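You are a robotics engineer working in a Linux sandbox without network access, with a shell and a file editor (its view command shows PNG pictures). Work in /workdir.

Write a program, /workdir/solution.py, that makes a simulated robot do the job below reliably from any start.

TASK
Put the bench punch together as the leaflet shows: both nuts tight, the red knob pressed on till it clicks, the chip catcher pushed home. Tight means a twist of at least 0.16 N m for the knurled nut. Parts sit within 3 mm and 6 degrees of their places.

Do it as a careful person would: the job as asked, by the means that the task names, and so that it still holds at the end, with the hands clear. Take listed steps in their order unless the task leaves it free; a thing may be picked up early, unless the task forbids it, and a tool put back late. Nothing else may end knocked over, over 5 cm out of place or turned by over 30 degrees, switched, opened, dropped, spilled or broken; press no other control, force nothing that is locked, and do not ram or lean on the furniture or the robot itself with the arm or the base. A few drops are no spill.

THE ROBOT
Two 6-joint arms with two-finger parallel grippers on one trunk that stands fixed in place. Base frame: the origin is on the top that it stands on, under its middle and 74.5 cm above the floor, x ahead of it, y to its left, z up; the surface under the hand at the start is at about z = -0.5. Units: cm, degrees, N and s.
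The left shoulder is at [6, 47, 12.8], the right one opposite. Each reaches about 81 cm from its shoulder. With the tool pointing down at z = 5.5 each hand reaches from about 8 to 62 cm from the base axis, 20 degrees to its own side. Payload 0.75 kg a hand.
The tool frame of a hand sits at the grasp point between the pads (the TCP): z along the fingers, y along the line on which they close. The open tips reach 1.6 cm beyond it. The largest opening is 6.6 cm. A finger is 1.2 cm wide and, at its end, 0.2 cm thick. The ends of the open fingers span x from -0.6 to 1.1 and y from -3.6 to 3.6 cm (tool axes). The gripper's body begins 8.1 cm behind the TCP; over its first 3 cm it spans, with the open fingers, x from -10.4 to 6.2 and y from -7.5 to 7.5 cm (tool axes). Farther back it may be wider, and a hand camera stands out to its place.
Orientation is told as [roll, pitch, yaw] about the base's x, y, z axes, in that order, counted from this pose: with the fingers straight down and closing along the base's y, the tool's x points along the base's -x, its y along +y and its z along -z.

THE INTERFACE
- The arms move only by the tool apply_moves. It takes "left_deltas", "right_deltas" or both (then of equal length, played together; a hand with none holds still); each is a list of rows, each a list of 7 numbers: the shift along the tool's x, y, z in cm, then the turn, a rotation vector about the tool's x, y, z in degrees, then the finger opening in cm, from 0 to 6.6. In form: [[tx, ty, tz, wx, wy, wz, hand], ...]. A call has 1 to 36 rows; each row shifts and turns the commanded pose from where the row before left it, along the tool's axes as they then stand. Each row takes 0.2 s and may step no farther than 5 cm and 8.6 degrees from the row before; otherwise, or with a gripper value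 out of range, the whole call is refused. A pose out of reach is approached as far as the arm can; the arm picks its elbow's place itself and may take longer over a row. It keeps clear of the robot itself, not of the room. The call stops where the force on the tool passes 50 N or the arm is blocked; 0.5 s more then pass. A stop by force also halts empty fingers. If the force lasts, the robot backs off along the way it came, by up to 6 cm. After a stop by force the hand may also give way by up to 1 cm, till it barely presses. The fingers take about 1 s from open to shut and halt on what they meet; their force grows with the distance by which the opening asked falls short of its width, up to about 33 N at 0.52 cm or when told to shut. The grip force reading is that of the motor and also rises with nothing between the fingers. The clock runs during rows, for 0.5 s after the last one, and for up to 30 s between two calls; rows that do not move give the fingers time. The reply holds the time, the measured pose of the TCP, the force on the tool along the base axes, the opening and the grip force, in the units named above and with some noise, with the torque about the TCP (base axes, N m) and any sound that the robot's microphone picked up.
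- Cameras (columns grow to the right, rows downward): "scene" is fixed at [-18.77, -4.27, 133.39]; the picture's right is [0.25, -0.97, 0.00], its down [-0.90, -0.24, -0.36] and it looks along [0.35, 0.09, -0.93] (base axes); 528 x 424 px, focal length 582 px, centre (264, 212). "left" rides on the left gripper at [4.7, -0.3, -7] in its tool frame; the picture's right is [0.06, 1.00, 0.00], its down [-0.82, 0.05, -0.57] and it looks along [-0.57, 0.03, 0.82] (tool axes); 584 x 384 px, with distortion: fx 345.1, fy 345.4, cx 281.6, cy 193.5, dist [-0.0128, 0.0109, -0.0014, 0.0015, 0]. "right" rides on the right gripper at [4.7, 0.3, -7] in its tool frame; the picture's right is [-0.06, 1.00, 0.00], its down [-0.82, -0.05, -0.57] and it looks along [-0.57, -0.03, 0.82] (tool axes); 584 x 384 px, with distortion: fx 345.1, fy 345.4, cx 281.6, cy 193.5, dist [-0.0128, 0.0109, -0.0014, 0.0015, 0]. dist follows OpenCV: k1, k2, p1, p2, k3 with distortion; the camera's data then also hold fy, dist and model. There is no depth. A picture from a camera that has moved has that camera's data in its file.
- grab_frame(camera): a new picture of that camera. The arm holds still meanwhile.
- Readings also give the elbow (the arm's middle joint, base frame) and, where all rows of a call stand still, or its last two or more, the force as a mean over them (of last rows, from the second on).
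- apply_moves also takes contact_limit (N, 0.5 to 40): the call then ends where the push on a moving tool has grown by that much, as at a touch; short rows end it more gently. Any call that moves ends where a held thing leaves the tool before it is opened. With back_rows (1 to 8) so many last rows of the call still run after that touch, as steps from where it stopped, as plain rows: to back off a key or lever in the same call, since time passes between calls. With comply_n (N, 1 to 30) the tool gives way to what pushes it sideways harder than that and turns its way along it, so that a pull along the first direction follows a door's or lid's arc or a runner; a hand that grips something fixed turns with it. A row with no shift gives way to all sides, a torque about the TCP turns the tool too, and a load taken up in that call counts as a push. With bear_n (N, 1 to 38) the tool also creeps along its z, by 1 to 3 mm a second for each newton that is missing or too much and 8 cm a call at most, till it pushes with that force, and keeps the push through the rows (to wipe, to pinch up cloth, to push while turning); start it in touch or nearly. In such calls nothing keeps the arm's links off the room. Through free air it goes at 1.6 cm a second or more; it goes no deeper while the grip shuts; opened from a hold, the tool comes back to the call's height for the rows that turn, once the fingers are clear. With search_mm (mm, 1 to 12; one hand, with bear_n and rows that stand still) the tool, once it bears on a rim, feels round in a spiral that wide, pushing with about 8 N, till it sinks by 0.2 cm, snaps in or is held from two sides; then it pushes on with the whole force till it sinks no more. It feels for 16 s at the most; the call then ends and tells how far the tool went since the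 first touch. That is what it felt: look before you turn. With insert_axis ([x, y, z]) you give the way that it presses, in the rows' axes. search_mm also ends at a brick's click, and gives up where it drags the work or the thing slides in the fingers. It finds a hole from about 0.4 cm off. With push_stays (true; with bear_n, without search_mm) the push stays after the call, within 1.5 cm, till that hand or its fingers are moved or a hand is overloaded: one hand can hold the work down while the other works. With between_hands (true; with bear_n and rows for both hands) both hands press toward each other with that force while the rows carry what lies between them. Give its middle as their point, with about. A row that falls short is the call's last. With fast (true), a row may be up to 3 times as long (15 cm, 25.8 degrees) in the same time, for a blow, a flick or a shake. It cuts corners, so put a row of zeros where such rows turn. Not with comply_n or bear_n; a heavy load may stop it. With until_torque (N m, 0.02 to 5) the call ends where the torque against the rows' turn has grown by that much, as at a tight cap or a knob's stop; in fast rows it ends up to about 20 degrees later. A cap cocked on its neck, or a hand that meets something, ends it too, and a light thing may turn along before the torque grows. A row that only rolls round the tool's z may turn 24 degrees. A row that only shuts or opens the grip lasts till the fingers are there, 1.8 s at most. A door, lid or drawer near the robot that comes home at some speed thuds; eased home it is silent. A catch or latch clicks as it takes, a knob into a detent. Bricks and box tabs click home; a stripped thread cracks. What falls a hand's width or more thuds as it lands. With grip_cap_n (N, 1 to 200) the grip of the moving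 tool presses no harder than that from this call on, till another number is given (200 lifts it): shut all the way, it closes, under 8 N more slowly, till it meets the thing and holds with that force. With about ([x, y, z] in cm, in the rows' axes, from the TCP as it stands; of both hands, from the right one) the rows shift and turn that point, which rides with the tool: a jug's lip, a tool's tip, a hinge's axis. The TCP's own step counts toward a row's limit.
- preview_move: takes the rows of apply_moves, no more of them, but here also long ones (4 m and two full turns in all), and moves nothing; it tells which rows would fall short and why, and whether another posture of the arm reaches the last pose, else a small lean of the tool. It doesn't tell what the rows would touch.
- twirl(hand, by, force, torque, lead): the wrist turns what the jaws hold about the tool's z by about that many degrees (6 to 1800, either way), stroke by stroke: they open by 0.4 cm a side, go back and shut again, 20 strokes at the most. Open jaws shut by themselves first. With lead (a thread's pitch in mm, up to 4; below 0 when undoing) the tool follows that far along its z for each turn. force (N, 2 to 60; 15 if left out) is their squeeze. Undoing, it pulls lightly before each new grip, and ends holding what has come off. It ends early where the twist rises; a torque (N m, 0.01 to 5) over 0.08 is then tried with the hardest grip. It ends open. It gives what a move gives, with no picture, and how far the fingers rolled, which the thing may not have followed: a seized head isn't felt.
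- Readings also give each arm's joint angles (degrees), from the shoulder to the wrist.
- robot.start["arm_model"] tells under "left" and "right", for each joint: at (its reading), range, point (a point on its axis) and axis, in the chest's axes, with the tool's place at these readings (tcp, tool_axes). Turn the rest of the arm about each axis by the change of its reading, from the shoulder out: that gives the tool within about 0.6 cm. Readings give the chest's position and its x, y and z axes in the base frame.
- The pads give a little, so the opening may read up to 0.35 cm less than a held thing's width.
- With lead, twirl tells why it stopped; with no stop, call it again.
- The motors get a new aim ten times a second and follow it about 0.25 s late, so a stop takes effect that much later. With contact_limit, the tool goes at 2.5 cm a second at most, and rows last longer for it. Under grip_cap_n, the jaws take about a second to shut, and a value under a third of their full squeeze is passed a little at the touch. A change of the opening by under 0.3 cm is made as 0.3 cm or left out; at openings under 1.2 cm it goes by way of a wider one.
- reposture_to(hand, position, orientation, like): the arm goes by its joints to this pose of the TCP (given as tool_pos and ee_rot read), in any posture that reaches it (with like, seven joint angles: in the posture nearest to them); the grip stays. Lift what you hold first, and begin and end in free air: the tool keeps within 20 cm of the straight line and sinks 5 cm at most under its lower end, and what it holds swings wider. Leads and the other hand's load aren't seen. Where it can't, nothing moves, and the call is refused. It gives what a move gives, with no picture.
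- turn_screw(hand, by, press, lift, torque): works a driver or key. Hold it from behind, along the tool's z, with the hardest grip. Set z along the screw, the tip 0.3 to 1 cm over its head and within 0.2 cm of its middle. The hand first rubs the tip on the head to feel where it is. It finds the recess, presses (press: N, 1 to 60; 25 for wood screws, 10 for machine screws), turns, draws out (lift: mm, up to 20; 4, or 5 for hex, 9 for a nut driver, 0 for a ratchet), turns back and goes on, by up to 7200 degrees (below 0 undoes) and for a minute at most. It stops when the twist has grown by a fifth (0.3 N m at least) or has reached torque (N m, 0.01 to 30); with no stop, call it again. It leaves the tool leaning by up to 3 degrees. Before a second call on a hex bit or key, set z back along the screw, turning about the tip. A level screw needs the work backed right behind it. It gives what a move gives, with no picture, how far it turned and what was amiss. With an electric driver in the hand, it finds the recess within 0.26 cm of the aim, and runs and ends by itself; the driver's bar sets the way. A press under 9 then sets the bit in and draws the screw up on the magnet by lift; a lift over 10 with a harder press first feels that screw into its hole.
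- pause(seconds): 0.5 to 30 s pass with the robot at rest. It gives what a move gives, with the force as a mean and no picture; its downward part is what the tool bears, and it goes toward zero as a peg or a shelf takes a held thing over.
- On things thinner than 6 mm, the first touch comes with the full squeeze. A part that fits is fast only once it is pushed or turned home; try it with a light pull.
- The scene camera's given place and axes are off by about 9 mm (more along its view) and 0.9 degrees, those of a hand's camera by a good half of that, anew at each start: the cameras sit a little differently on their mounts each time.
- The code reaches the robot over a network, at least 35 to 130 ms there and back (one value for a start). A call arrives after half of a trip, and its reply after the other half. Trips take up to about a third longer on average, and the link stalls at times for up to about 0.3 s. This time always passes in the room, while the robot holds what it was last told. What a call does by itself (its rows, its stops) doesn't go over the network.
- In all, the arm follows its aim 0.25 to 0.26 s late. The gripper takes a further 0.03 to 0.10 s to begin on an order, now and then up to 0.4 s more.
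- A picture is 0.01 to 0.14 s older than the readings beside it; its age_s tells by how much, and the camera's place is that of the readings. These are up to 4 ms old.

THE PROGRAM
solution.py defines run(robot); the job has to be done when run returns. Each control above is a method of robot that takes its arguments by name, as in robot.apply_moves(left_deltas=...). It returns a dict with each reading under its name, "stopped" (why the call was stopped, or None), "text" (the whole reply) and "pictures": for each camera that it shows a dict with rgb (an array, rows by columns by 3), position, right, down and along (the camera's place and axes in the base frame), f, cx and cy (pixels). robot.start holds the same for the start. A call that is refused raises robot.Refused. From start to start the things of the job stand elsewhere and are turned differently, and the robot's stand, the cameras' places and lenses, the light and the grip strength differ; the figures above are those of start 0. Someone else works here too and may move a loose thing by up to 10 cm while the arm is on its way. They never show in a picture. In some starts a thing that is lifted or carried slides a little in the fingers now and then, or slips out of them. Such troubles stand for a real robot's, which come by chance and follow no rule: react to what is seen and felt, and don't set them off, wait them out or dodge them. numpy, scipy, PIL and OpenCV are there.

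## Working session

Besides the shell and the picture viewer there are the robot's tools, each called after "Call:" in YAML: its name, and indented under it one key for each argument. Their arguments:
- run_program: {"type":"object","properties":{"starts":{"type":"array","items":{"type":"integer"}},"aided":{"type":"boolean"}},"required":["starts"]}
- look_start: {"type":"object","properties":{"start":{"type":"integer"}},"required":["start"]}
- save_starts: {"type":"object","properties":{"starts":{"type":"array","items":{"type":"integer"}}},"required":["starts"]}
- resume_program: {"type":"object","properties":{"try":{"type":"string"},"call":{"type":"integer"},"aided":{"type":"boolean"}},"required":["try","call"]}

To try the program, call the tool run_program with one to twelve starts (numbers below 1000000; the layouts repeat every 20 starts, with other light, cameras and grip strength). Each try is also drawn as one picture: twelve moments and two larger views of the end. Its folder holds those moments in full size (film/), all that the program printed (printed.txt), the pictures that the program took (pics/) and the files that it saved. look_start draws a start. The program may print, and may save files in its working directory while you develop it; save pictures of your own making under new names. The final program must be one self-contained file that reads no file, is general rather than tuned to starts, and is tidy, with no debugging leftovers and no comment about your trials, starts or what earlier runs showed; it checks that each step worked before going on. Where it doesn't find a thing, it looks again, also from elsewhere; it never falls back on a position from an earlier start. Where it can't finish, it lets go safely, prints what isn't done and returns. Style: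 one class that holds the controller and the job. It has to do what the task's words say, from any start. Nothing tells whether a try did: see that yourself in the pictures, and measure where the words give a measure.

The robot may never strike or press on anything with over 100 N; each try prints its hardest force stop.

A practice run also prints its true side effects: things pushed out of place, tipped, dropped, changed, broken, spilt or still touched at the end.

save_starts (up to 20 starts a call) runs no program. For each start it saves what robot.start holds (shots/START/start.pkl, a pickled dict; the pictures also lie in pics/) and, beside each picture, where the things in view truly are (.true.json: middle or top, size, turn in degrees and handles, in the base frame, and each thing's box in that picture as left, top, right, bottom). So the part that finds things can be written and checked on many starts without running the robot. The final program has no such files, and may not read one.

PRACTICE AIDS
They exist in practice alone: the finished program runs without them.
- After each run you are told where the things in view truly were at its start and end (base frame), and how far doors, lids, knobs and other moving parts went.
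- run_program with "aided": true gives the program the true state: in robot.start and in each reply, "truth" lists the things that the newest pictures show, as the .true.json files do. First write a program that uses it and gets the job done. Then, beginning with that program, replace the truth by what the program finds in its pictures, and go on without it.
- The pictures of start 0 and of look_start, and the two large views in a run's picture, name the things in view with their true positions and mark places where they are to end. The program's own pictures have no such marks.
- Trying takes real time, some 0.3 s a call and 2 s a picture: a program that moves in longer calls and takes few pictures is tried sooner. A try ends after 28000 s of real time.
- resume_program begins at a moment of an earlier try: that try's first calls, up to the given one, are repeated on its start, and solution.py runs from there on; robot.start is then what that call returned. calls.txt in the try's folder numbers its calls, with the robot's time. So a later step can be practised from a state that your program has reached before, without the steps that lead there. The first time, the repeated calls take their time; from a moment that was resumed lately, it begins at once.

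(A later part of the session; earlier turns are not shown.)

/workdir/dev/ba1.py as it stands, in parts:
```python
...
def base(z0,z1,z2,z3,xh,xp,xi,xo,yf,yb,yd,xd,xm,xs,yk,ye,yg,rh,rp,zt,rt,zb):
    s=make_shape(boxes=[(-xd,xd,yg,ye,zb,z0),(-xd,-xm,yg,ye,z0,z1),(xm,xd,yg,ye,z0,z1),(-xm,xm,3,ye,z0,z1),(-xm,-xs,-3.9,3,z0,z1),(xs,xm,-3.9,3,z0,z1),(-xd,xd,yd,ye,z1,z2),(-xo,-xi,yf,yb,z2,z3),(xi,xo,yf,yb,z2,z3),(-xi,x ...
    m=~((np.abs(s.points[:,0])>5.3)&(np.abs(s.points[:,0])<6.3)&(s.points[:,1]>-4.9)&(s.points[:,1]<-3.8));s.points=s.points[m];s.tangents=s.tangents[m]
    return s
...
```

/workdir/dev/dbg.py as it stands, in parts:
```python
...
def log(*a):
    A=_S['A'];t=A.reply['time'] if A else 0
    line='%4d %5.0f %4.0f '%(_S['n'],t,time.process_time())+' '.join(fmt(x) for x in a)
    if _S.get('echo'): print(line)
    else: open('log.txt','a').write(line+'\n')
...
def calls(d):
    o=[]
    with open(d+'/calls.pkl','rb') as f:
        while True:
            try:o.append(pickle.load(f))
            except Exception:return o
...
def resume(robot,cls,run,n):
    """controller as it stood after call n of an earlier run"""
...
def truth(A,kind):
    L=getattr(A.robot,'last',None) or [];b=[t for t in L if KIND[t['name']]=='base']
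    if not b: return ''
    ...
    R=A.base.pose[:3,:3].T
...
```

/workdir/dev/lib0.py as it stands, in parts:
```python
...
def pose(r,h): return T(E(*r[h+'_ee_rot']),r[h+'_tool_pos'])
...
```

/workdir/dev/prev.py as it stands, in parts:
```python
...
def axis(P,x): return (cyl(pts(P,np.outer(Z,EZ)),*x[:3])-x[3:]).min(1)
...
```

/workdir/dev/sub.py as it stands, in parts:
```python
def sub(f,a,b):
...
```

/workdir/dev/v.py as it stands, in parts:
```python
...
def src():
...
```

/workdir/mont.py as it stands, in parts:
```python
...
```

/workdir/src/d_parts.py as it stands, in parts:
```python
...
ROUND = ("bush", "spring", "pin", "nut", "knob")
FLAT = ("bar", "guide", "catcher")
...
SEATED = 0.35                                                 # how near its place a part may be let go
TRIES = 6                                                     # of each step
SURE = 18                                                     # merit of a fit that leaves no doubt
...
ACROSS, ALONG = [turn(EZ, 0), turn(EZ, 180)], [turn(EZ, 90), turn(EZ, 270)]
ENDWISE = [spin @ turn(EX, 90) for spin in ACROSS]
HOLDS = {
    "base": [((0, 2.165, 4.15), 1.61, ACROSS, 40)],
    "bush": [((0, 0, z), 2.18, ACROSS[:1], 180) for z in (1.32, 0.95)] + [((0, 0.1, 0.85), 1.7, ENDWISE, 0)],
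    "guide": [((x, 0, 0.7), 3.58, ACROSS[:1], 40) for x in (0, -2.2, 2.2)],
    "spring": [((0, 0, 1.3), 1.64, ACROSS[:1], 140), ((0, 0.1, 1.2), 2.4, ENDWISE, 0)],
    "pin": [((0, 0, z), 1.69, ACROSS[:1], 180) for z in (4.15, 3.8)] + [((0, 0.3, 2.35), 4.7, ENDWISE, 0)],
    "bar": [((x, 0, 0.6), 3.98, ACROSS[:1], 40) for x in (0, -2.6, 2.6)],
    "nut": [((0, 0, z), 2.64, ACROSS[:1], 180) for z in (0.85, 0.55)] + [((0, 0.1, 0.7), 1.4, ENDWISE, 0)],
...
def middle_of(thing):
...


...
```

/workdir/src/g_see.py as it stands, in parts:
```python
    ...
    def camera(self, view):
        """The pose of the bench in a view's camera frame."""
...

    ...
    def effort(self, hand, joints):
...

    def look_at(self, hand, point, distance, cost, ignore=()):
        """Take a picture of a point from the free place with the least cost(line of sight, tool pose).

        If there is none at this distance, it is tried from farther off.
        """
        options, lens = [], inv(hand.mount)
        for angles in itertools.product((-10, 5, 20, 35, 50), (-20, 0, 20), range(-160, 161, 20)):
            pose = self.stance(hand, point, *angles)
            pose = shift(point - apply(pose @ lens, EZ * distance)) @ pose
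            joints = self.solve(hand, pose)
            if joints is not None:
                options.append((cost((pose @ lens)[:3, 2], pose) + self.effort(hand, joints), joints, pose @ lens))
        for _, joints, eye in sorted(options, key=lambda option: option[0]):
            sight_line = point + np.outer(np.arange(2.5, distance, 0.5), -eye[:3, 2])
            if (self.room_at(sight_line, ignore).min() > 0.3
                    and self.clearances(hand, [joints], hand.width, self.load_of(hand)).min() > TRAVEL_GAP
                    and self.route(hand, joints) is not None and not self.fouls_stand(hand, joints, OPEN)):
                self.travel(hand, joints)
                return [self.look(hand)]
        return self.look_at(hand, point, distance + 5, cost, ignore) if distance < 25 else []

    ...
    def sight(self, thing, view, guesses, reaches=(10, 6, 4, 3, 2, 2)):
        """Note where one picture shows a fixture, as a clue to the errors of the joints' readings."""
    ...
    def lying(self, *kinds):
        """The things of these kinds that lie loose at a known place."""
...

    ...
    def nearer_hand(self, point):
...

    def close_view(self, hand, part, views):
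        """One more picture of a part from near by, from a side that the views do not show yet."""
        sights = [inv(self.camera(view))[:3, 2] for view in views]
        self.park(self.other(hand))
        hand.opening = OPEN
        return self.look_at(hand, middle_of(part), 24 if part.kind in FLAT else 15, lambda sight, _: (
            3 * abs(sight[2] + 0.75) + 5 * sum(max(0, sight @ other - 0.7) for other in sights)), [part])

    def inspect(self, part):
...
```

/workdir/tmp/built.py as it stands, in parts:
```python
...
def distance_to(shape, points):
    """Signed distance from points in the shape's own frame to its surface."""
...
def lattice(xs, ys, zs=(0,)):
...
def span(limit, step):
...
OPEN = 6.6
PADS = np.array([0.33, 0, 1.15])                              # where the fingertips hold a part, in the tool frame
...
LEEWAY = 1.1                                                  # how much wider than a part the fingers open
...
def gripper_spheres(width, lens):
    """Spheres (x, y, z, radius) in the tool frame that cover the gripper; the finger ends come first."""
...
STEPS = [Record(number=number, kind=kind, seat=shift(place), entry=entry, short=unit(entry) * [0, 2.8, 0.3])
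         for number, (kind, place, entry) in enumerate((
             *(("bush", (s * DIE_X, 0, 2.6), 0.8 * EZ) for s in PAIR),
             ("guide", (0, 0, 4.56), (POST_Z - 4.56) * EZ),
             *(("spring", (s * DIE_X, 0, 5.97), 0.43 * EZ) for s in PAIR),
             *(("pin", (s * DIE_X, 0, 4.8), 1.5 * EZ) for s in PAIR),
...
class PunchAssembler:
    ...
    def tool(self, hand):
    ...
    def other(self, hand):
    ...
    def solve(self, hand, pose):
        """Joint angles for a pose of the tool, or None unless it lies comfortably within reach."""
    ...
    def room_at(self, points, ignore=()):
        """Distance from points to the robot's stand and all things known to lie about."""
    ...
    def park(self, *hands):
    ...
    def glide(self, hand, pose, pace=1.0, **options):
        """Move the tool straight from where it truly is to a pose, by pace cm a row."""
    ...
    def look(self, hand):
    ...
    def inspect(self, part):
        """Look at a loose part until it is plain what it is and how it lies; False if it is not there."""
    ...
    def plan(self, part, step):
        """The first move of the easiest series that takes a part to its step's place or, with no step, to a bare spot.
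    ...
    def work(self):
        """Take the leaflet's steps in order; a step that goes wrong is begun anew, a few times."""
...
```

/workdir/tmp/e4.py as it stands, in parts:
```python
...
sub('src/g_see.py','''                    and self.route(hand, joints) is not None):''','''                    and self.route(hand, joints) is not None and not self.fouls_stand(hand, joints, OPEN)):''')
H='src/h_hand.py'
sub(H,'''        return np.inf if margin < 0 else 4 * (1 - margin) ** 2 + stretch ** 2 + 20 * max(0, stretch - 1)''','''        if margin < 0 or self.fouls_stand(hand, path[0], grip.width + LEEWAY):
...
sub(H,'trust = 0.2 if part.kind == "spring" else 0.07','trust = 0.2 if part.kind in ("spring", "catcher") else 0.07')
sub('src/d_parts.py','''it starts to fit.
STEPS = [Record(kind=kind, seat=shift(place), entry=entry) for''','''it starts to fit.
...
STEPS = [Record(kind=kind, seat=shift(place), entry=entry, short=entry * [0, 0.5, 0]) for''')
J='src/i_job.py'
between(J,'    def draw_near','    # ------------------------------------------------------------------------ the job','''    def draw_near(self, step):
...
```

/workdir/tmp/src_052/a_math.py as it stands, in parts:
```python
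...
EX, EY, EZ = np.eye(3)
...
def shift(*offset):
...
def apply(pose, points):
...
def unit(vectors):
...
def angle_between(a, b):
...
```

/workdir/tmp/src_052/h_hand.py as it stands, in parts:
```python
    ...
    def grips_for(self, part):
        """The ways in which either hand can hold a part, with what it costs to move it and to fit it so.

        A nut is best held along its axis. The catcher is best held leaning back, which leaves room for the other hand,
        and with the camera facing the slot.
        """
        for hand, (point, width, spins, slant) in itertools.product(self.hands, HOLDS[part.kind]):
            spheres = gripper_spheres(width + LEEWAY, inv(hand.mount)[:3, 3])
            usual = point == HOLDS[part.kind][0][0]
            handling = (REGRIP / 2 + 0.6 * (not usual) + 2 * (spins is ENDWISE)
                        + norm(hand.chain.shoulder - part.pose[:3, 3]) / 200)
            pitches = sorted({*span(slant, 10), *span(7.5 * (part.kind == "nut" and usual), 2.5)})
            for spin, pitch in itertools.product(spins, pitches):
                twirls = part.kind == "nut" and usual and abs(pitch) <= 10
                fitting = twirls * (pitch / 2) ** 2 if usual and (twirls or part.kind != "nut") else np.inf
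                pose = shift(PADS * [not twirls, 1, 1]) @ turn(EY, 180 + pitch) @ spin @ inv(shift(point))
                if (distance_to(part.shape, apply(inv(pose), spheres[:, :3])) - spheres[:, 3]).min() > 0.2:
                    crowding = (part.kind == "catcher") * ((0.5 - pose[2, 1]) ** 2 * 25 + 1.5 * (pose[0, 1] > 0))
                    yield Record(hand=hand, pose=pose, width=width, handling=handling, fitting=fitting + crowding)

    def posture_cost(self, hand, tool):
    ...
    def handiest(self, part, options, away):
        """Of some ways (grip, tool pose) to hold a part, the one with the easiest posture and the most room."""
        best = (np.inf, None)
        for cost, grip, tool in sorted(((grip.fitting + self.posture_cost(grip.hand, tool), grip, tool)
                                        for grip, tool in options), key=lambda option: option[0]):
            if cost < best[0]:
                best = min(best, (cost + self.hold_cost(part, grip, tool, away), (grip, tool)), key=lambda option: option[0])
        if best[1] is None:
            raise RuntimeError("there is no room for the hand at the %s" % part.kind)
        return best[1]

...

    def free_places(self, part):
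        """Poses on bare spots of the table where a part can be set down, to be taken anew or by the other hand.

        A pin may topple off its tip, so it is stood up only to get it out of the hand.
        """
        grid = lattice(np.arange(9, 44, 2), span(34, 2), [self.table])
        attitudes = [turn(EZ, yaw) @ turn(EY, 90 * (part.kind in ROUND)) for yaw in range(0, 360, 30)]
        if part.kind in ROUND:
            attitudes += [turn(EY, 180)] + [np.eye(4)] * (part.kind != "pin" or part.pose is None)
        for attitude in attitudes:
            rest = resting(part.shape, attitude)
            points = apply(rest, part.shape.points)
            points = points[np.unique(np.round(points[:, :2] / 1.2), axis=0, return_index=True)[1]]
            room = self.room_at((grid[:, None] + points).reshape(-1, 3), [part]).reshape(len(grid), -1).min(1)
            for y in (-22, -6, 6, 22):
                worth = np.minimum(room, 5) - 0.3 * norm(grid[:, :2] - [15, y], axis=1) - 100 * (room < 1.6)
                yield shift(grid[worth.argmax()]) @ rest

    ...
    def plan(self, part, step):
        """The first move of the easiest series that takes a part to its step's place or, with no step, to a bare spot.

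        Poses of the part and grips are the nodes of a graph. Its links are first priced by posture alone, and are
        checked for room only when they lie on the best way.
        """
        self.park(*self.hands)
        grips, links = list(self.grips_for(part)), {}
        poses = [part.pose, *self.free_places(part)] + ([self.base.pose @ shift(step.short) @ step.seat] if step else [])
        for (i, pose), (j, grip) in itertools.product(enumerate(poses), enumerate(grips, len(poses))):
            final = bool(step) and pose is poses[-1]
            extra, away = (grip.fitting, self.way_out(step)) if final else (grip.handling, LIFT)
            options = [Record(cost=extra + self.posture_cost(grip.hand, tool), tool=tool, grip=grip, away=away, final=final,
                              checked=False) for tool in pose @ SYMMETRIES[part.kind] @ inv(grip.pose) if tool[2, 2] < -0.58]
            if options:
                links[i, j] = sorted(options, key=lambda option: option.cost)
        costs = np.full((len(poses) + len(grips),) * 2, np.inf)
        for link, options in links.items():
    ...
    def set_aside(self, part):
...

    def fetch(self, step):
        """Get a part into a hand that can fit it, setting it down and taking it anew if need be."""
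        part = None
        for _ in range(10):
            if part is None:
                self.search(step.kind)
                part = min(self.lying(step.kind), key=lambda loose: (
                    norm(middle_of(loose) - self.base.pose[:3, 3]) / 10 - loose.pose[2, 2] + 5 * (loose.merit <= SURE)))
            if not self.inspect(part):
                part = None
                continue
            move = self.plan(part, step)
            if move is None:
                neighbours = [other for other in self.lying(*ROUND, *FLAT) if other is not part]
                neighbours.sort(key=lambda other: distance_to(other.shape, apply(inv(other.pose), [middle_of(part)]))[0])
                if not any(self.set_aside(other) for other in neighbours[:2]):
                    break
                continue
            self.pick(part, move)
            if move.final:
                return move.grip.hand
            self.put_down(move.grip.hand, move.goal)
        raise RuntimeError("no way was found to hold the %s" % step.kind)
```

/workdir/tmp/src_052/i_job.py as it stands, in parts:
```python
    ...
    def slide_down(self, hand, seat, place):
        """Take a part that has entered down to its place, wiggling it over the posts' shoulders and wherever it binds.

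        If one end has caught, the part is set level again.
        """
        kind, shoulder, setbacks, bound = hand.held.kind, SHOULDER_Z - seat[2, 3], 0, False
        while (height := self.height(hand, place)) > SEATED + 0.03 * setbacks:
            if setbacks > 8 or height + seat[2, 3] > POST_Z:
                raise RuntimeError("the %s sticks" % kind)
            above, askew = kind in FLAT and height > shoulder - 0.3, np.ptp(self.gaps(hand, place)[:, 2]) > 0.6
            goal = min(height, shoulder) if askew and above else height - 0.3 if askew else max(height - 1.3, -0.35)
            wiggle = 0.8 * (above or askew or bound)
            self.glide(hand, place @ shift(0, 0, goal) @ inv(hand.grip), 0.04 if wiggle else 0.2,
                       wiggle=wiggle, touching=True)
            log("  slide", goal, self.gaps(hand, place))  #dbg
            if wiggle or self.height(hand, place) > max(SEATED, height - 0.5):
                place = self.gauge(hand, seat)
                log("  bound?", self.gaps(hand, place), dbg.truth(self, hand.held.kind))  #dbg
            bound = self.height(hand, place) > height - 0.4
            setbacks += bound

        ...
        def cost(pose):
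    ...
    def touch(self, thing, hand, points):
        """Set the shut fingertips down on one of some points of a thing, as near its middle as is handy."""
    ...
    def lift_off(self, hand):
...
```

```bash
cd /workdir/dev && python3 - <<'E'
from sub import sub
sub('src/d_parts.py','''    "bush": [((0, 0, z), 2.18, ACROSS[:1], 180) for z in (1.32, 0.95)] + [((0, 0.1, 0.85), 1.7, ENDWISE, 0)],
''','''    "bush": [*(((0, 0, z), width, ACROSS[:1], 180) for z, width in ((1.32, 2.18), (0.95, 2.18), (0.2, 1.34))),
             ((0, 0.1, 0.85), 1.7, ENDWISE, 0)],
''')
sub('src/d_parts.py','''    "pin": [((0, 0, z), 1.69, ACROSS[:1], 180) for z in (4.15, 3.8)] + [((0, 0.3, 2.35), 4.7, ENDWISE, 0)],
''','''    "pin": [*(((0, 0, z), width, ACROSS[:1], 180) for z, width in ((4.15, 1.69), (3.8, 1.69), (2.7, 0.6), (1.8, 0.6))),
            ((0, 0.3, 2.35), 4.7, ENDWISE, 0)],
''')
sub('src/h_hand.py','2 * (spins is ENDWISE)','2 * (part.kind in ROUND and width != HOLDS[part.kind][0][1])')
E
time python3 t_cramp.py
```

```text
stuck pin True
pin 81 1 / 30 [[42, -10]]
spring 90 1 / 30 [[41, -31]]
bush 64 3 / 30 [[42, -31], [31, -12], [31, -11]]
bush 90 2 / 30 [[32, -12], [17, -10]]
bush 0 0 / 30 []
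nut 0 2 / 30 [[24, -9], [32, -12]]
nut 180 0 / 30 []
nut 90 2 / 30 [[44, -33], [42, -29]]
spring 0 0 / 30 []
knob 0 0 / 30 []
real	0m41.641s
user	0m41.612s
sys	0m0.132s
```

```bash
cd /workdir/dev && ls -lt *.py | head -12; cat t_pin.py; echo; time python3 t_pin.py 2>&1 | tail -40
```

```text
-rw-r--r-- 1 agent agent  761 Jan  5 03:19 t_reg.py
-rw-r--r-- 1 agent agent  764 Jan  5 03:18 t_tilts.py
-rw-r--r-- 1 agent agent 1918 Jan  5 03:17 t_grain3.py
-rw-r--r-- 1 agent agent  737 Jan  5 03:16 t_grain2.py
-rw-r--r-- 1 agent agent 1368 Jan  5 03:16 t_grain.py
-rw-r--r-- 1 agent agent 1244 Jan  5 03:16 mk_insp.py
-rw-r--r-- 1 agent agent 1671 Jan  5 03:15 t_cramp.py
-rw-r--r-- 1 agent agent 1129 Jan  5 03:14 t_st.py
-rw-r--r-- 1 agent agent  277 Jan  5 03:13 t_see.py
-rw-r--r-- 1 agent agent  215 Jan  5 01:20 t_pin.py
-rw-r--r-- 1 agent agent 1246 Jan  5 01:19 t_108d.py
-rw-r--r-- 1 agent agent  585 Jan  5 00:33 t_108c.py
from v import *
import dbg
G=src();globals().update(G)
A,c,C=at('050_start108',245,G);h=[h for h in A.hands if h.held][0];A.fouls_stand=lambda *a:False
print(h.held.kind,A.best_turned(h,A.free_places(h.held),LIFT))

pin [[ 0.707 -0.707  0.    14.999]
 [ 0.707  0.707  0.     6.   ]
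 [-0.     0.     1.    -0.818]
 [ 0.     0.     0.     1.   ]]
real	0m0.670s
user	0m0.809s
sys	0m0.053s
```

```bash
cd /workdir/dev && cat > t_pinst.py <<'E'
from v import *
import dbg
G=src();globals().update(G);R=[]
for f in sorted(glob.glob('/workdir/runs/0[345][0-9]_*/log.txt')):
    run=f.split('/')[3]
    if int(run[:3])<37: continue
    C={c['n']:c for c in dbg.calls('/workdir/runs/'+run)};cur=None
    for l in open(f):
        w=l[16:].split()
        if not w: continue
        try: n=int(l.split()[0])
        except: continue
        if w[:2]==['hover','0'] and n in C and C[n].get('state'):
            S=pickle.loads(C[n]['state']);h=[h for h in S['hands'] if h['held'] is not None]
            if not h: continue
            h=h[0];k=S['things'][h['held']]['kind'];ax=h['grip'][:3,2]
            cur=dict(run=run,n=n,kind=k,pitch=np.degrees(np.arctan2(ax[0],-ax[2])),att=0,bound=0,end='?',off=0);R.append(cur)
        if cur is None: continue
        if w[0]=='hover': cur['att']+=1
        if w[0]=='bound?': cur['bound']+=1
        if w[0]=='DONE': cur['end']='ok';cur=None
        elif w[0]=='TROUBLE': cur['end']=' '.join(w[2:]);cur=None
for k in ('pin','bush','spring','knob'):
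    print(k)
    X=[r for r in R if r['kind']==k]
    for lo,hi in ((-90,-35),(-35,-15),(-15,15),(15,35),(35,90)):
        Y=[r for r in X if lo<=r['pitch']<hi]
        if Y: print('  ',lo,hi,len(Y),'att',np.bincount([r['att'] for r in Y]),'bound',np.bincount([r['bound'] for r in Y]),[(r['run'],r['n'],r['end']) for r in Y if r['end']!='ok'])
E
time python3 t_pinst.py
```

```text
pin
   -90 -35 6 att [0 5 1] bound [5 0 0 0 0 0 1] [('039_start58', 429, 'the pin does not sit right')]
   -35 -15 1 att [0 1] bound [1] []
   -15 15 69 att [ 0 57 12] bound [69] []
   15 35 1 att [0 1] bound [0 0 0 0 0 0 0 0 1] [('052_start129', 411, 'the pin does not sit right')]
   35 90 1 att [0 1] bound [1] []
bush
   -35 -15 1 att [0 0 1] bound [1] []
   -15 15 70 att [ 0 46 22  1  1] bound [69  0  0  1] []
   15 35 2 att [0 2] bound [2] []
   35 90 14 att [ 0 11  2  0  0  1] bound [13  0  0  1] []
spring
   -90 -35 12 att [0 4 3 2 0 1 1 0 0 0 0 0 1] bound [12] [('040_start61', 273, 'the spring would not go in'), ('040_start61', 409, 'the spring does not sit right')]
   -35 -15 3 att [0 2 0 0 0 0 0 0 0 1] bound [3] []
   -15 15 72 att [ 0 28 34  5  2  0  2  0  0  0  0  0  1] bound [72] [('037_start48', 210, 'the spring does not sit right'), ('039_start55', 204, 'the spring would not go in'), ('040_start61', 187, 'the spring does not sit right')]
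   15 35 1 att [0 1] bound [1] [('037_start46', 178, 'the spring does not sit right')]
   35 90 2 att [0 0 2] bound [2] []
knob
   -90 -35 1 att [0 1] bound [1] []
   -35 -15 11 att [0 8 3] bound [11] []
   -15 15 24 att [ 0 17  7] bound [24] []
   35 90 1 att [0 1] bound [1] []
real	0m4.558s
user	0m4.387s
sys	0m0.313s
```

```bash
cd /workdir && diff -r tmp/src_052 src; cmp solution.py tmp/final_049.py && echo fallback-in-place
```

```text
diff -r tmp/src_052/d_parts.py src/d_parts.py
59a60,63
> # How the edges run on each part: a spring's coils show which way it lies.
> GRAINS = {**SHAPES, "spring": make_shape(rods=SHAPES["spring"].rods, spacing=0.25,
>                                          rings=[(0, 0, 0.82, z) for z in np.arange(0.5, 2.0, 0.1)])}
> 
63c67
<     "spring": ((0, 1), (30, 6), (62, 12), (90, 13)),
---
>     "spring": ((0, 1), (20, 6), (76, 12), (90, 13)),
75c79,80
<     "bush": [((0, 0, z), 2.18, ACROSS[:1], 180) for z in (1.32, 0.95)] + [((0, 0.1, 0.85), 1.7, ENDWISE, 0)],
---
>     "bush": [*(((0, 0, z), width, ACROSS[:1], 180) for z, width in ((1.32, 2.18), (0.95, 2.18), (0.2, 1.34))),
>              ((0, 0.1, 0.85), 1.7, ENDWISE, 0)],
78c83,84
<     "pin": [((0, 0, z), 1.69, ACROSS[:1], 180) for z in (4.15, 3.8)] + [((0, 0.3, 2.35), 4.7, ENDWISE, 0)],
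---
>     "pin": [*(((0, 0, z), width, ACROSS[:1], 180) for z, width in ((4.15, 1.69), (3.8, 1.69), (2.7, 0.6), (1.8, 0.6))),
>             ((0, 0.3, 2.35), 4.7, ENDWISE, 0)],
diff -r tmp/src_052/g_see.py src/g_see.py
299a300,301
>                 (likeness, _), = self.match(GRAINS[kind], views, [fits[-1].pose], np.zeros((1, 3)), 2, 200)
>                 fits[-1].merit *= np.clip((likeness - 0.08) / 0.14, 0, 1)
diff -r tmp/src_052/h_hand.py src/h_hand.py
13c13
<             handling = (REGRIP / 2 + 0.6 * (not usual) + 2 * (spins is ENDWISE)
---
>             handling = (REGRIP / 2 + 0.6 * (not usual) + 2 * (part.kind in ROUND and width != HOLDS[part.kind][0][1])
fallback-in-place
```

```bash
cd /workdir/dev && python3 - <<'E'
from sub import sub
# C
sub('src/g_see.py','''            joints = self.solve(hand, pose)
            if joints is not None:
                options.append((cost((pose @ lens)[:3, 2], pose) + self.effort(hand, joints), joints, pose @ lens))
''','''            joints, price = self.solve(hand, pose), cost((pose @ lens)[:3, 2], pose)
            if joints is not None and price < np.inf:
                options.append((price + self.effort(hand, joints), joints, pose @ lens))
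''')
sub('src/g_see.py','''        sights = [inv(self.camera(view))[:3, 2] for view in views]
        self.park(self.other(hand))
        hand.opening = OPEN
        return self.look_at(hand, middle_of(part), 24 if part.kind in FLAT else 15, lambda sight, _: (
            3 * abs(sight[2] + 0.75) + 5 * sum(max(0, sight @ other - 0.7) for other in sights)), [part])
''','''        def cost(sight, _):
            alike = np.array([sight @ inv(self.camera(view))[:3, 2] for view in views])
            return np.inf if np.any(alike > 0.97) else 3 * abs(sight[2] + 0.75) + 5 * np.maximum(alike - 0.7, 0).sum()

        self.park(self.other(hand))
        hand.opening = OPEN
        return self.look_at(hand, middle_of(part), 24 if part.kind in FLAT else 15, cost, [part])
''')
# D
sub('src/i_job.py','''        If one end has caught, the part is set level again.
''','''        If one end has caught, the part is set level again. A pin binds only if it is held crookedly.
''')
sub('src/i_job.py','''if setbacks > 8 or height''','''if setbacks > (2 if kind == "pin" else 8) or height''')
# H
sub('src/d_parts.py','TRIES = 6 ','TRIES = 9 ')
# end-on pin
sub('src/h_hand.py','''        A nut is best held along its axis. The catcher is best held leaning back, which leaves room for the other hand,
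        and with the camera facing the slot.
''','''        A nut is best held along its axis, and a pin so that its head does not hide its shank from the camera. The
        catcher is best held leaning back, which leaves room for the other hand, and with the camera facing the slot.
''')
sub('src/h_hand.py','''            spheres = gripper_spheres(width + LEEWAY, inv(hand.mount)[:3, 3])
            usual = point == HOLDS[part.kind][0][0]
''','''            lens, usual = inv(hand.mount)[:3, 3], point == HOLDS[part.kind][0][0]
            spheres = gripper_spheres(width + LEEWAY, lens)
''')
sub('src/h_hand.py','''                    crowding = (part.kind == "catcher") * ((0.5 - pose[2, 1]) ** 2 * 25 + 1.5 * (pose[0, 1] > 0))
                    yield Record(hand=hand, pose=pose, width=width, handling=handling, fitting=fitting + crowding)
''','''                    fitting += (part.kind == "catcher") * ((0.5 - pose[2, 1]) ** 2 * 25 + 1.5 * (pose[0, 1] > 0))
                    fitting += (part.kind == "pin") * 1.5 * (angle_between(pose[:3, 2], lens - PADS) < 15)
                    yield Record(hand=hand, pose=pose, width=width, handling=handling, fitting=fitting)
''')
sub('src/h_hand.py','''raise RuntimeError("there is no room for the hand at the %s" % part.kind)''','''raise RuntimeError("there is no room for the hand")''')
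# E
sub('src/h_hand.py','def free_places(self, part):','def free_places(self, part, ignore=()):')
sub('src/h_hand.py','reshape(-1, 3), [part]).reshape(len(grid), -1)','reshape(-1, 3), ignore).reshape(len(grid), -1)')
sub('src/h_hand.py','''        poses = [part.pose, *self.free_places(part)] + ([self.base.pose @ shift(step.short) @ step.seat] if step else [])
''','''        poses = [part.pose, *self.free_places(part, [part] if step else [])]
        if step:
            poses.append(self.base.pose @ shift(step.short) @ step.seat)
''')
sub('src/h_hand.py','''    def fetch(self, step):''','''    def draw_out(self, part):
        """Draw a part away from what hems it in and toward the robot, with the shut fingertips on top of it."""
        points, around = apply(part.pose, part.shape.points), lattice(span(4, 0.5), span(4, 0.5))
        top = points[points[:, 2] > points[:, 2].max() - 0.15].mean(0)
        walls = around[self.room_at(around + [*top[:2], points[:, 2].min() + 0.5], [part]) < 0]
        way, hand = -3 * unit(unit(walls).sum(0) + unit(top * [1, 1, 0])), self.nearer_hand(top)
        self.touch(part, hand, [apply(inv(part.pose), top)])
        self.glide(hand, shift(way) @ self.tool(hand), 0.15, touching=True, force=-3 * EZ)
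        log("drawn out", part.kind, way, dbg.truth(self, part.kind))  #dbg
        part.pose = shift(0.7 * way) @ part.pose
        self.lift_off(hand)

    def make_room(self, part):
        """Free a part that no grip can get at: set a neighbour aside, or else draw the part out."""
        def gap(other):
            return distance_to(other.shape, apply(inv(other.pose) @ part.pose, part.shape.points)).min()

        neighbours = sorted((other for other in self.lying(*ROUND, *FLAT) if other is not part and gap(other) < 3), key=gap)
        if not any(self.set_aside(other) for other in neighbours):
            self.draw_out(part)

    def fetch(self, step):''')
sub('src/h_hand.py','''                neighbours = [other for other in self.lying(*ROUND, *FLAT) if other is not part]
                neighbours.sort(key=lambda other: distance_to(other.shape, apply(inv(other.pose), [middle_of(part)]))[0])
                if not any(self.set_aside(other) for other in neighbours[:2]):
                    break
                continue
''','''                self.make_room(part)
                continue
''')
E
cat ../src/a_math.py | sed -n 1,83p; cat x_res.py x_rec.py; cat dbg.py
```

```text
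"""Puts the bench punch together with two soft-jointed arms and their hand cameras.

The robot first learns the errors of its cameras and joints by looking at the punch's base from many sides, and finds
all parts by fitting their edges to its pictures. It then follows the leaflet: bushes, guide block, springs, cutter
pins, press bar, nuts, knob, chip catcher. Each part is looked at before it is taken, in the hand, and at its place;
a step that goes wrong is begun anew. Lengths are in cm, angles in degrees, forces in N.
"""
import itertools
from types import SimpleNamespace as Record

import cv2
import numpy as np
from numpy.linalg import inv, norm
from scipy.sparse.csgraph import dijkstra
from scipy.spatial.distance import cdist
from scipy.spatial.transform import Rotation

EX, EY, EZ = np.eye(3)
DEG = np.pi / 180


# ---------------------------------------------------------------------------- poses (4 x 4, cm)

def frame(rotation=np.eye(3), position=(0, 0, 0)):
    pose = np.eye(4)
    pose[:3, :3], pose[:3, 3] = rotation, position
    return pose


def shift(*offset):
    return frame(position=np.hstack(offset))


def turn(axis, degrees):
    return frame(cv2.Rodrigues(np.asarray(axis, float) * degrees * DEG)[0])


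def from_twist(twist):
    """Pose from a shift (cm) and a rotation vector (degrees)."""
    return frame(cv2.Rodrigues(np.asarray(twist[3:], float) * DEG)[0], twist[:3])


def to_twist(pose):
    return np.r_[pose[:3, 3], Rotation.from_matrix(pose[:3, :3]).as_rotvec(degrees=True)]


def adjoint(pose):
    """The matrix that takes a twist along a pose's own axes to the frame in which the pose is given."""
    rotation = pose[:3, :3]
    return np.block([[rotation, np.cross(pose[:3, 3], rotation.T).T * DEG], [np.zeros((3, 3)), rotation]])


def apply(pose, points):
    return np.asarray(points, float) @ pose[:3, :3].T + pose[:3, 3]


def unit(vectors):
    return vectors / np.maximum(norm(vectors, axis=-1, keepdims=True), 1e-9)


def angle_between(a, b):
    return np.arccos(np.clip(unit(a) @ unit(b), -1, 1)) / DEG


def swing(a, b):
    """The smallest rotation that takes direction a to direction b."""
    axis = np.cross(unit(a), unit(b))
    if norm(axis) < 1e-9:
        axis = np.cross(a, [0.6, 0.8, 0.1])
    return turn(unit(axis), angle_between(a, b))


def about(point, motion):
    return shift(point) @ motion @ shift(-np.asarray(point, float))


def heading(vector):
    return np.arctan2(vector[1], vector[0]) / DEG


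def blend(a, b, share):
    rotation = to_twist(inv(a) @ b)[3:] * share
    return frame(a[:3, :3] @ turn(rotation, 1)[:3, :3], a[:3, 3] + share * (b[:3, 3] - a[:3, 3]))
import json,traceback
def from_truth(A,k):
    L=json.load(open(f'/workdir/shots/{k%20}/pics/000_scene.true.json'))['things']
    b=[t for t in L if t['name']=='bench punch base'][0]
    B=shift(b['centre'][:2],b['foot_top_z'][0])@turn(EZ,b['yaw'])
    log('base err',to_twist(inv(B)@A.base.pose))
    W=A.base.pose@inv(B);W=shift(A.base.pose[:3,3]-B[:3,3])
    for t in L:
        kind=dbg.KIND[t['name']]
        if kind=='base': continue
        th=[x for x in A.all_of(kind) if x.pose is None][0];th.tilt=t['tilt']
        th.pose=W@shift(t['centre'][:2],t['foot_top_z'][0])@turn(EZ,t['yaw'])
        if kind=='leaflet': th.pose=th.pose@shift(0,-9.65,0.2)@turn(EX,61)
def relook(A,h,part):
    c=apply(part.pose,HOLDS[part.kind][0]);h.opening=OPEN
    d=14 if part.kind in SMALL else 24
    views=A.look_at(h,c,d,lambda s,p:3*abs(s[2]+.75),[part])
    s0=inv(A.camera(views[0]))[:3,2]
    views+=A.look_at(h,c,d,lambda s,p:3*abs(s[2]+.75)+5*max(0,s@s0-.7),[part])
    r=A.match(part.shape,views,[part.pose],lattice(span(.8,.08),span(.8,.08),span(.2,.1)),2)
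    f=A.fit(part,views,r[0][1],[.3]*3+[3,3,3 if part.kind not in SMALL+('knob',) else .01],(4,3,2,2))
    log('relook',part.kind,r[0][0],f.share,f.count,to_twist(inv(part.pose)@f.pose));part.pose=f.pose
def truth(A,kind):
    return [(np.round(apply(inv(A.base.pose),t['centre']),2).tolist(),t['tilt']) for t in A.robot.last or [] if dbg.KIND[t['name']]==kind]

def fetch(A,part,place,entry,pitches=range(-45,46,15),away=None):
    seat=A.base.pose@shift(place);best=(np.inf,)
    h=min(A.hands,key=lambda h:norm(h.chain.shoulder-part.pose[:3,3]))
    A.park(A.other(h));relook(A,h,part)
    for pitch in pitches:
      for spin in ((90,270) if part.kind=='catcher' else (0,)):
        g=A.grip_for(part,pitch,spin)
        c1,t1=A.best_hold(h,part,part.pose,g,EZ*3)
        if c1>best[0] or t1 is None: continue
        c2,t2=A.best_hold(h,part,seat,g,EZ*(entry+1.5) if away is None else away)
        log('opt',pitch,spin,c1,c2)
        if c1+c2<best[0]: best=(c1+c2,pitch,g,t1,t2)
    log('plan',part.kind,best[:2]);_,_,g,t1,t2=best
    A.pick(h,part,t1,g)
    return h,inv(A.base.pose)@t2@g
def run(robot):
    k=int(os.getcwd().split('start')[-1].split('_')[0])
    A=dbg.resume(robot,PunchAssembler,'009_start%d'%k,{15:302,27:324,7:402}[k])
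    for h in A.hands: h.play=np.clip(h.aim-h.read,-FRICTION_LAG,FRICTION_LAG);h.sag=h.aim-h.read-h.play
    def now(): return inv(A.base.pose@seat)@A.tool(h)@h.grip
    def rep(t): log('   ',t,to_twist(now()),np.array(A.reply[h.name+'_wrist_force']),h.aim-h.read)
    def see(): A.look(h);log('truth',[(kk,truth(A,kk)) for kk in ('base','bar',part.kind)])
    goal=lambda z,y=0:A.base.pose@seat@shift(0,y,z)@inv(h.grip)
    for kind,place,entry in STEPS[8:9]+STEPS[10:]:
      try:
        part=min([t for t in A.all_of(kind) if t.seat is None],key=lambda t:t.tilt)
        if kind=='nut':
            h,seat=fetch(A,part,place,entry,[0])
            A.travel(h,A.solve(h,goal(entry+1.8)));A.gauge(h)
            for i in range(4): A.sneak(h,goal(entry+.15),EZ);rep('sneaked')
            see();A.glide(h,goal(entry-.7),.08,touching=True);rep('down');see()
            for i in range(4):
                A.take_readings(A.robot.twirl(hand=h.name,by=360 if i==0 else 1800,lead=1.25,torque=.3));rep('twirled');see()
                if A.reply['stopped']: break
            h.aim=h.read.copy();h.opening=h.width;A.send(h,[h.aim]*2);rep('still');A.let_go(h);see()
        if kind=='knob':
            h,seat=fetch(A,part,place,entry)
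            A.travel(h,A.solve(h,goal(entry+1.8)));A.gauge(h)
            for i in range(3): A.sneak(h,goal(entry+.2),EZ);rep('sneaked')
            see();A.glide(h,goal(entry-.7),.08,touching=True);rep('down');see()
            for f in (8,16,24,32):
                A.send(h,[h.aim]*4,touching=True,bear_n=f);rep('bear %d'%f);see()
                if 'click' in A.reply['text']: break
            h.aim=h.read.copy();A.let_go(h);see()
        if kind=='catcher':
            h,seat=fetch(A,part,place,entry,away=-A.base.pose[:3,1]*entry)
            A.travel(h,A.solve(h,goal(2.5,-8.5)));A.gauge(h)
            A.sneak(h,goal(.1,-6.8),EZ);rep('sneaked');see()
            for y in (-5.5,-4,-2,-1,0,.7,1.4):
                A.glide(h,goal(.05,y),.25,touching=True);rep(y);see()
            A.let_go(h);see()
        part.seat=seat
      except Exception: log(traceback.format_exc());print('EXC')
    for h in A.hands: A.park(h)
    for h in A.hands:
        h.opening=OPEN
        for d in (1,-1): A.look_at(h,apply(A.base.pose,[0,0,6]),24,lambda s,p:3*abs(s[2]+.4)-3*d*s@A.base.pose[:3,1],A.things)
        A.park(h)
import traceback
class Stop(BaseException): pass
def run(robot):
    now=robot.start
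    A=dbg.resume(robot,PunchAssembler,'043_start110',166);A.home=A.base.pose;A.take_readings(now)
    for h in A.hands: h.aim,h.sag,h.play=h.read+SAG,SAG,0*SAG
    h=A.hands[1];h.grip=about(PADS,turn(EY,-24))@h.grip
    log('tilt',angle_between((A.tool(h)@h.grip)[:3,2],EZ));A.check_grip(h,A.look(h));log('tilt',angle_between((A.tool(h)@h.grip)[:3,2],EZ))
    old=A.do_step;first=[1]
    def do_step(step):
        if first: first.pop();raise RuntimeError('test')
        if step.number>=2: raise Stop
        old(step)
    A.do_step=do_step
    try: A.work()
    except Stop: A.park(*A.hands)
    except Exception: log(traceback.format_exc());print('EXC')
import os,pickle,time,numpy as np,cv2
cv2.setNumThreads(1)
_S={'A':None,'n':0}
def fmt(a):
    if isinstance(a,(float,np.floating)): return '%.2f'%a
    if isinstance(a,np.ndarray): return '['+' '.join('%.2f'%x for x in a.ravel())+']'
    return str(a)
def log(*a):
    A=_S['A'];t=A.reply['time'] if A else 0
    line='%4d %5.0f %4.0f '%(_S['n'],t,time.process_time())+' '.join(fmt(x) for x in a)
    if _S.get('echo'): print(line)
    else: open('log.txt','a').write(line+'\n')
def state(A):
    ix=lambda t:None if t is None else [o is t for o in A.things].index(True)
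    return dict(table=A.table,things=[{k:v for k,v in vars(t).items() if k not in('shape','views')} for t in A.things],
        hands=[{**{k:v for k,v in vars(h).items() if k not in('held',)},'held':ix(h.held)} for h in A.hands])
def restore(A,s):
    A.table=s['table']
    mk=type(A).__init__.__globals__['make_thing'];A.things=[mk(d['kind']) for d in s['things']];A.base=A.all_of('base')[0]
    for t,d in zip(A.things,s['things']): vars(t).update(d)
    for h,d in zip(A.hands,s['hands']):
        vars(h).update(d);h.held=None if d['held'] is None else A.things[d['held']]
def keep(A,hand,picture): pass
class Spy:
    """records every call with the controller's state before it"""
    def __init__(s,robot,first=None):
        s.r=robot;s.start=robot.start;s.Refused=robot.Refused;s.truth={}
        s.f=open('calls.pkl','wb');pickle.dump(dict(n=0,name='start',reply=robot.start,first=first),s.f);s.last=robot.start.get('truth')
    def __getattr__(s,name):
        def call(**kw):
            st=pickle.dumps(state(_S['A'])) if _S['A'] else None
            r=getattr(s.r,name)(**kw);_S['n']+=1
            if r.get('truth'): s.last=r['truth']
            q=dict(r);q['pictures']={c:{k:v for k,v in p.items() if k!='rgb'} for c,p in (r.get('pictures') or {}).items()}
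            pickle.dump(dict(n=_S['n'],name=name,kw=kw,reply=q,state=st),s.f);s.f.flush()
            extra=[l for l in r['text'].split('\n') if l.strip() and not l.startswith(('left_','right_','chest','time')) and 'joints allow' not in l]
            if name!='grab_frame' and (extra or r['stopped']): log('  >>',name,r['stopped'],' / '.join(extra)[:400])
            return r
        return call
def calls(d):
    o=[]
    with open(d+'/calls.pkl','rb') as f:
        while True:
            try:o.append(pickle.load(f))
            except Exception:return o
KIND={'bench punch base':'base','chip catcher':'catcher','guide block':'guide','press bar':'bar','die bush':'bush','punch spring':'spring','cutter pin':'pin','knurled nut':'nut','palm knob':'knob','punch parts board':'parts board','punch bar board':'bar board','punch leaflet':'leaflet'}
def resume(robot,cls,run,n):
    """controller as it stood after call n of an earlier run"""
    C=calls('/workdir/runs/'+run);now=robot.start
    first=C[0].get('first') or C[0]['reply']
    spy=Spy(robot,first);spy.start=first;A=cls(spy)
    c=([c for c in C if c['n']==n+1] or C[-1:])[0];restore(A,pickle.loads(c['state']))
    for h,d in zip(A.hands,pickle.loads([c for c in C if c['n']==n][0]['state'])['hands']): h.aim,h.play,h.opening=d['aim'],d['play'],d['opening']
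    A.take_readings([c for c in C if c['n']<=n and 'left_tool_pos' in c['reply']][-1]['reply']);_S['A']=A;_S['n']=n
    return A
def truth(A,kind):
    L=getattr(A.robot,'last',None) or [];b=[t for t in L if KIND[t['name']]=='base']
    if not b: return ''
    a=np.radians(b[0]['yaw']);R=np.array([[np.cos(a),np.sin(a),0],[-np.sin(a),np.cos(a),0],[0,0,1]]);o=np.r_[b[0]['centre'][:2],b[0]['foot_top_z'][0]]
    R=A.base.pose[:3,:3].T
    P=[(R@(t['centre']-o),(t['tilt'],t['yaw'])) for t in L if KIND[t['name']]==kind]
    return 'TRUE '+' '.join(fmt(p)+'t%d y%d'%t for p,t in P if abs(p[0])<14 and abs(p[1])<12)+' base '+fmt(o-A.base.pose[:3,3])
def trace():
    import traceback;return traceback.format_exc()
```

```bash
cd /workdir && awk '$1>=322 && $1<=345' runs/052_start138/log.txt | cut -c1-200; sed -n 328,340p runs/052_start138/calls.txt | cut -c1-150; cat dev/x_full.py dev/x_short.py; cat build.py
```

```text
 322   769   85   in hand pin 0.88 48.53 True [0.00 0.01 -0.00 0.13 2.59 -0.00]
 322   769   86   base 0.67 468.25 True [0.04 -0.05 -0.07 -0.55 -0.46 0.26]
 322   769   86   seen [-0.08 -0.08 -0.58] TRUE [-4.15 0.11 8.00]t3 y93 base [0.17 -0.36 0.18]
 323   772   86   slide -0.35 [-0.02 0.04 0.18]
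 329   784   87   base 0.63 811.48 True [-0.06 0.04 0.10 -0.69 -0.14 -0.15]
 329   784   87   trace 13:0.0 13:0.0 13:0.0 13:0.0 12:0.0
 329   784   87 confirm pin 0.85 13.21 0.04 [-0.03 0.04 -0.03 1.33 1.20 0.00] TRUE [-4.05 0.13 7.10]t0 y92 base [0.22 -0.42 0.18]
 329   784   87 DONE 5 pin
 333   794   87 inspect pin 2 pin 0.76 15.90 tilt 80.75 [29.20 -27.88 0.03] [-0.04 -0.10 -0.02]
 338   810   90 inspect nut 2 nut 0.86 15.49 tilt 0.10 [23.41 -25.34 -0.26] [-0.03 -0.04 0.00]
 339   816   92 plan nut 1.76 r0:1.5 r0:1.5 [13.00 -22.00]
 341   822   92   before grip 0.92 118.22 [0.00 0.01 -0.00 -0.01 -0.01 -0.00]
 345   829   92     sneak 3 [0.08 0.02 -0.00] [0.05 0.00 -0.00 0.11 0.18 0.24]
328 784.1 s apply_moves
329 784.2 s grab_frame
330 789.9 s apply_moves
331 790.0 s grab_frame
332 793.7 s apply_moves
333 793.8 s grab_frame
334 797.9 s apply_moves
335 804.1 s apply_moves
336 804.2 s grab_frame
337 810.5 s apply_moves
338 810.6 s grab_frame
339 816.3 s apply_moves
340 822.2 s apply_moves
import traceback
def run(robot):
    robot=dbg.Spy(robot);A=PunchAssembler(robot);dbg._S['A']=A
    try: A.assemble()
    except Exception: log(traceback.format_exc());print('EXC')
import traceback
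class Stop(BaseException): pass
def run(robot):
    robot=dbg.Spy(robot);A=PunchAssembler(robot);dbg._S['A']=A
    old=A.do_step
    def do_step(step):
        if step.number>=2: raise Stop
        old(step)
    A.do_step=do_step
    try: A.assemble()
    except Stop: A.park(*A.hands)
    except Exception: log(traceback.format_exc());print('EXC')
"""build.py            -> final solution.py (no debug lines)
   build.py dev [exp]  -> solution.py with logging, run() taken from dev/<exp>.py"""
import sys,glob
def text(dev):
    s=''.join(open(f).read() for f in sorted(glob.glob('/workdir/src/*.py')))
    if dev: return "import os,sys;os.environ['OPENBLAS_NUM_THREADS']='1';sys.path.insert(0,'/workdir/dev');import dbg;from dbg import log;"+s
    return ''.join(l for l in s.splitlines(True) if not l.rstrip().endswith('#dbg'))
if __name__=='__main__':
    dev=len(sys.argv)>1
    s=text(dev)
    if dev: s+='\n\n'+open('/workdir/dev/%s.py'%(sys.argv[2] if len(sys.argv)>2 else 'x_full')).read()
    compile(s,'solution.py','exec');open('/workdir/solution.py','w').write(s);print(len(s.splitlines()),'lines')
```

```bash
cd /workdir && cat > dev/x_drag.py <<'E'
import traceback
class Stop(BaseException): pass
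def run(robot):
    A=dbg.resume(robot,PunchAssembler,'052_start138',333);A.home=A.base.pose
    old=A.do_step
    def do_step(step):
        if step.number>=7: raise Stop
        old(step)
    A.do_step=do_step
    try:
        if DRAG:
            p=A.lying('pin')[0];A.park(*A.hands);A.draw_out(p);A.look(A.hands[1]);log('found',A.inspect(p));A.plan(p,STEPS[6]);raise Stop
        A.work()
    except Stop: A.park(*A.hands)
    except Exception: log(traceback.format_exc());print('EXC')
DRAG=1
E
python3 build.py dev x_drag
```

```text
2013 lines
```

Call:
resume_program:
  try: "052_start138"
  call: 333
  aided: true

```text
start 138: the program ran to its end; ended at 841 s after 41 calls; force stops 0; side effects: none; picture: runs/053_start138/film.png
truly, at the start (base frame, cm): bench punch base middle [28.0, -8.3, 5.1], turned -20.0 degrees; chip catcher middle [26.6, 34.3, 0.8], turned 6.0 degrees; guide block middle [44.3, 15.9, 1.7], turned 94.0 degrees; press bar middle [36.9, 23.7, 1.9], turned -93.0 degrees; die bush middle [40.6, -18.0, -0.1], turned 177.0 degrees; punch spring middle [23.6, -36.9, 1.1], turned -43.0 degrees; cutter pin middle [27.8, -21.8, 2.2], turned 78.0 degrees; die bush middle [35.1, -21.7, 0.7], turned 172.0 degrees; punch spring middle [27.3, -37.2, 1.1], turned -97.0 degrees; cutter pin middle [30.4, -30.0, 0.5], turned 42.0 degrees; knurled nut middle [23.2, -25.6, 0.6], turned -95.0 degrees; knurled nut middle [19.2, -31.5, 0.6], turned -61.0 degrees; palm knob middle [26.0, 25.1, 1.2], turned 68.0 degrees; punch parts board middle [31.8, -29.9, 0.9], turned -95.0 degrees; punch bar board middle [34.7, 23.8, 0.0], turned -93.0 degrees; punch leaflet middle [60.0, -8.4, 12.3], turned -93.0 degrees
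truly, at the end (base frame, cm): bench punch base middle [28.7, -7.4, 5.1], turned -15.0 degrees; chip catcher middle [26.6, 34.3, 0.8], turned 6.0 degrees; guide block middle [28.6, -7.3, 4.6], turned 165.0 degrees; press bar middle [36.9, 23.7, 1.9], turned -93.0 degrees; punch spring middle [32.5, -8.3, 6.3], turned -13.0 degrees; cutter pin middle [24.8, -6.3, 6.2], turned 92.0 degrees; punch spring middle [24.7, -6.2, 6.3], turned -67.0 degrees; cutter pin middle [31.5, -29.2, 0.9], turned 39.0 degrees; knurled nut middle [23.2, -25.6, 0.6], turned -95.0 degrees; knurled nut middle [19.2, -31.5, 0.6], turned -61.0 degrees; palm knob middle [25.9, 25.1, 1.2], turned 68.0 degrees; punch parts board middle [31.8, -29.9, 0.9], turned -95.0 degrees; punch bar board middle [34.7, 23.8, 0.0], turned -93.0 degrees
```

```bash
cd /workdir; cut -c1-220 runs/053_start138/log.txt; ls runs/053_start138/pics | tail; python3 mont.py -r tmp/a.png 3 0.8 $(ls runs/053_start138/pics/*.png | tail -5)
```

```text
 340   811    2     sneak 3 [-0.08 0.05 0.05] [0.20 -0.11 0.03 0.09 -0.12 0.29]
 342   818    2 drawn out pin [2.77 1.16 -0.00] TRUE [-4.05 0.13 7.10]t0 y92 base [0.22 -0.42 0.18]
 343   820    2   bear [0.00 0.00 0.00] [-0.80 0.40 -1.40] [0.00 -0.00 0.05]
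 349   829    2 inspect pin 2 pin 0.69 11.37 tilt 91.98 [30.74 -26.63 0.78] [-0.41 0.44 0.75]
 349   829    2 found True
 351   834    6   >> preview_move None every row is in reach
 352   834    6   >> preview_move None every row is in reach
 353   834    6   >> preview_move None every row is in reach
 354   834    6   >> preview_move None every row is in reach
 355   834    6   >> preview_move None every row is in reach
 356   834    6   >> preview_move None every row is in reach
 357   834    6   >> preview_move None every row is in reach
 358   834    6   >> preview_move None every row is in reach
 359   834    6   >> preview_move None every row is in reach
 360   834    6   >> preview_move None every row is in reach
 361   834    6   >> preview_move None every row is in reach
 362   834    6   >> preview_move None every row is in reach
 363   834    6   >> preview_move None every row is in reach
 364   834    6   >> preview_move None every row is in reach
 365   834    6   >> preview_move None every row is in reach
 366   834    6   >> preview_move None every row is in reach
 367   834    6   >> preview_move None every row is in reach
 368   834    6   >> preview_move None every row is in reach
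 369   834    6   >> preview_move None every row is in reach
 370   834    6   >> preview_move None every row is in reach
 371   834    6   >> preview_move None every row is in reach
 372   834    7   >> preview_move None every row is in reach
 373   834    7   >> preview_move None every row is in reach
 374   834    7   >> preview_move None every row is in reach
 374   834    7 plan pin 8.98 r15:4.0 r0:1.6 r40:2.9 r49:1.8 [9.19 -20.96]
378_right.json
378_right.png
391_right.json
391_right.png
393_right.json
393_right.png
395_right.json
395_right.png
```

View /workdir/tmp/a.png

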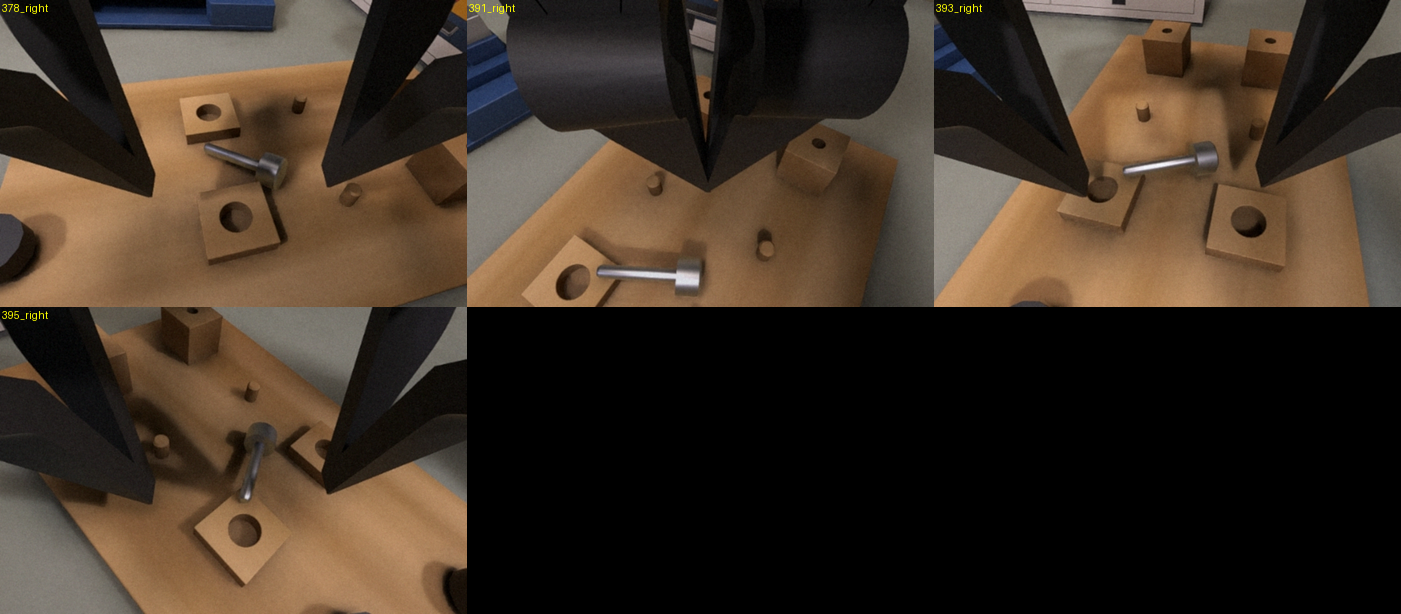

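```bash
cd /workdir && sed -i 's/^DRAG=1/DRAG=0/' dev/x_drag.py && python3 build.py dev x_drag
```

```text
2013 lines
```

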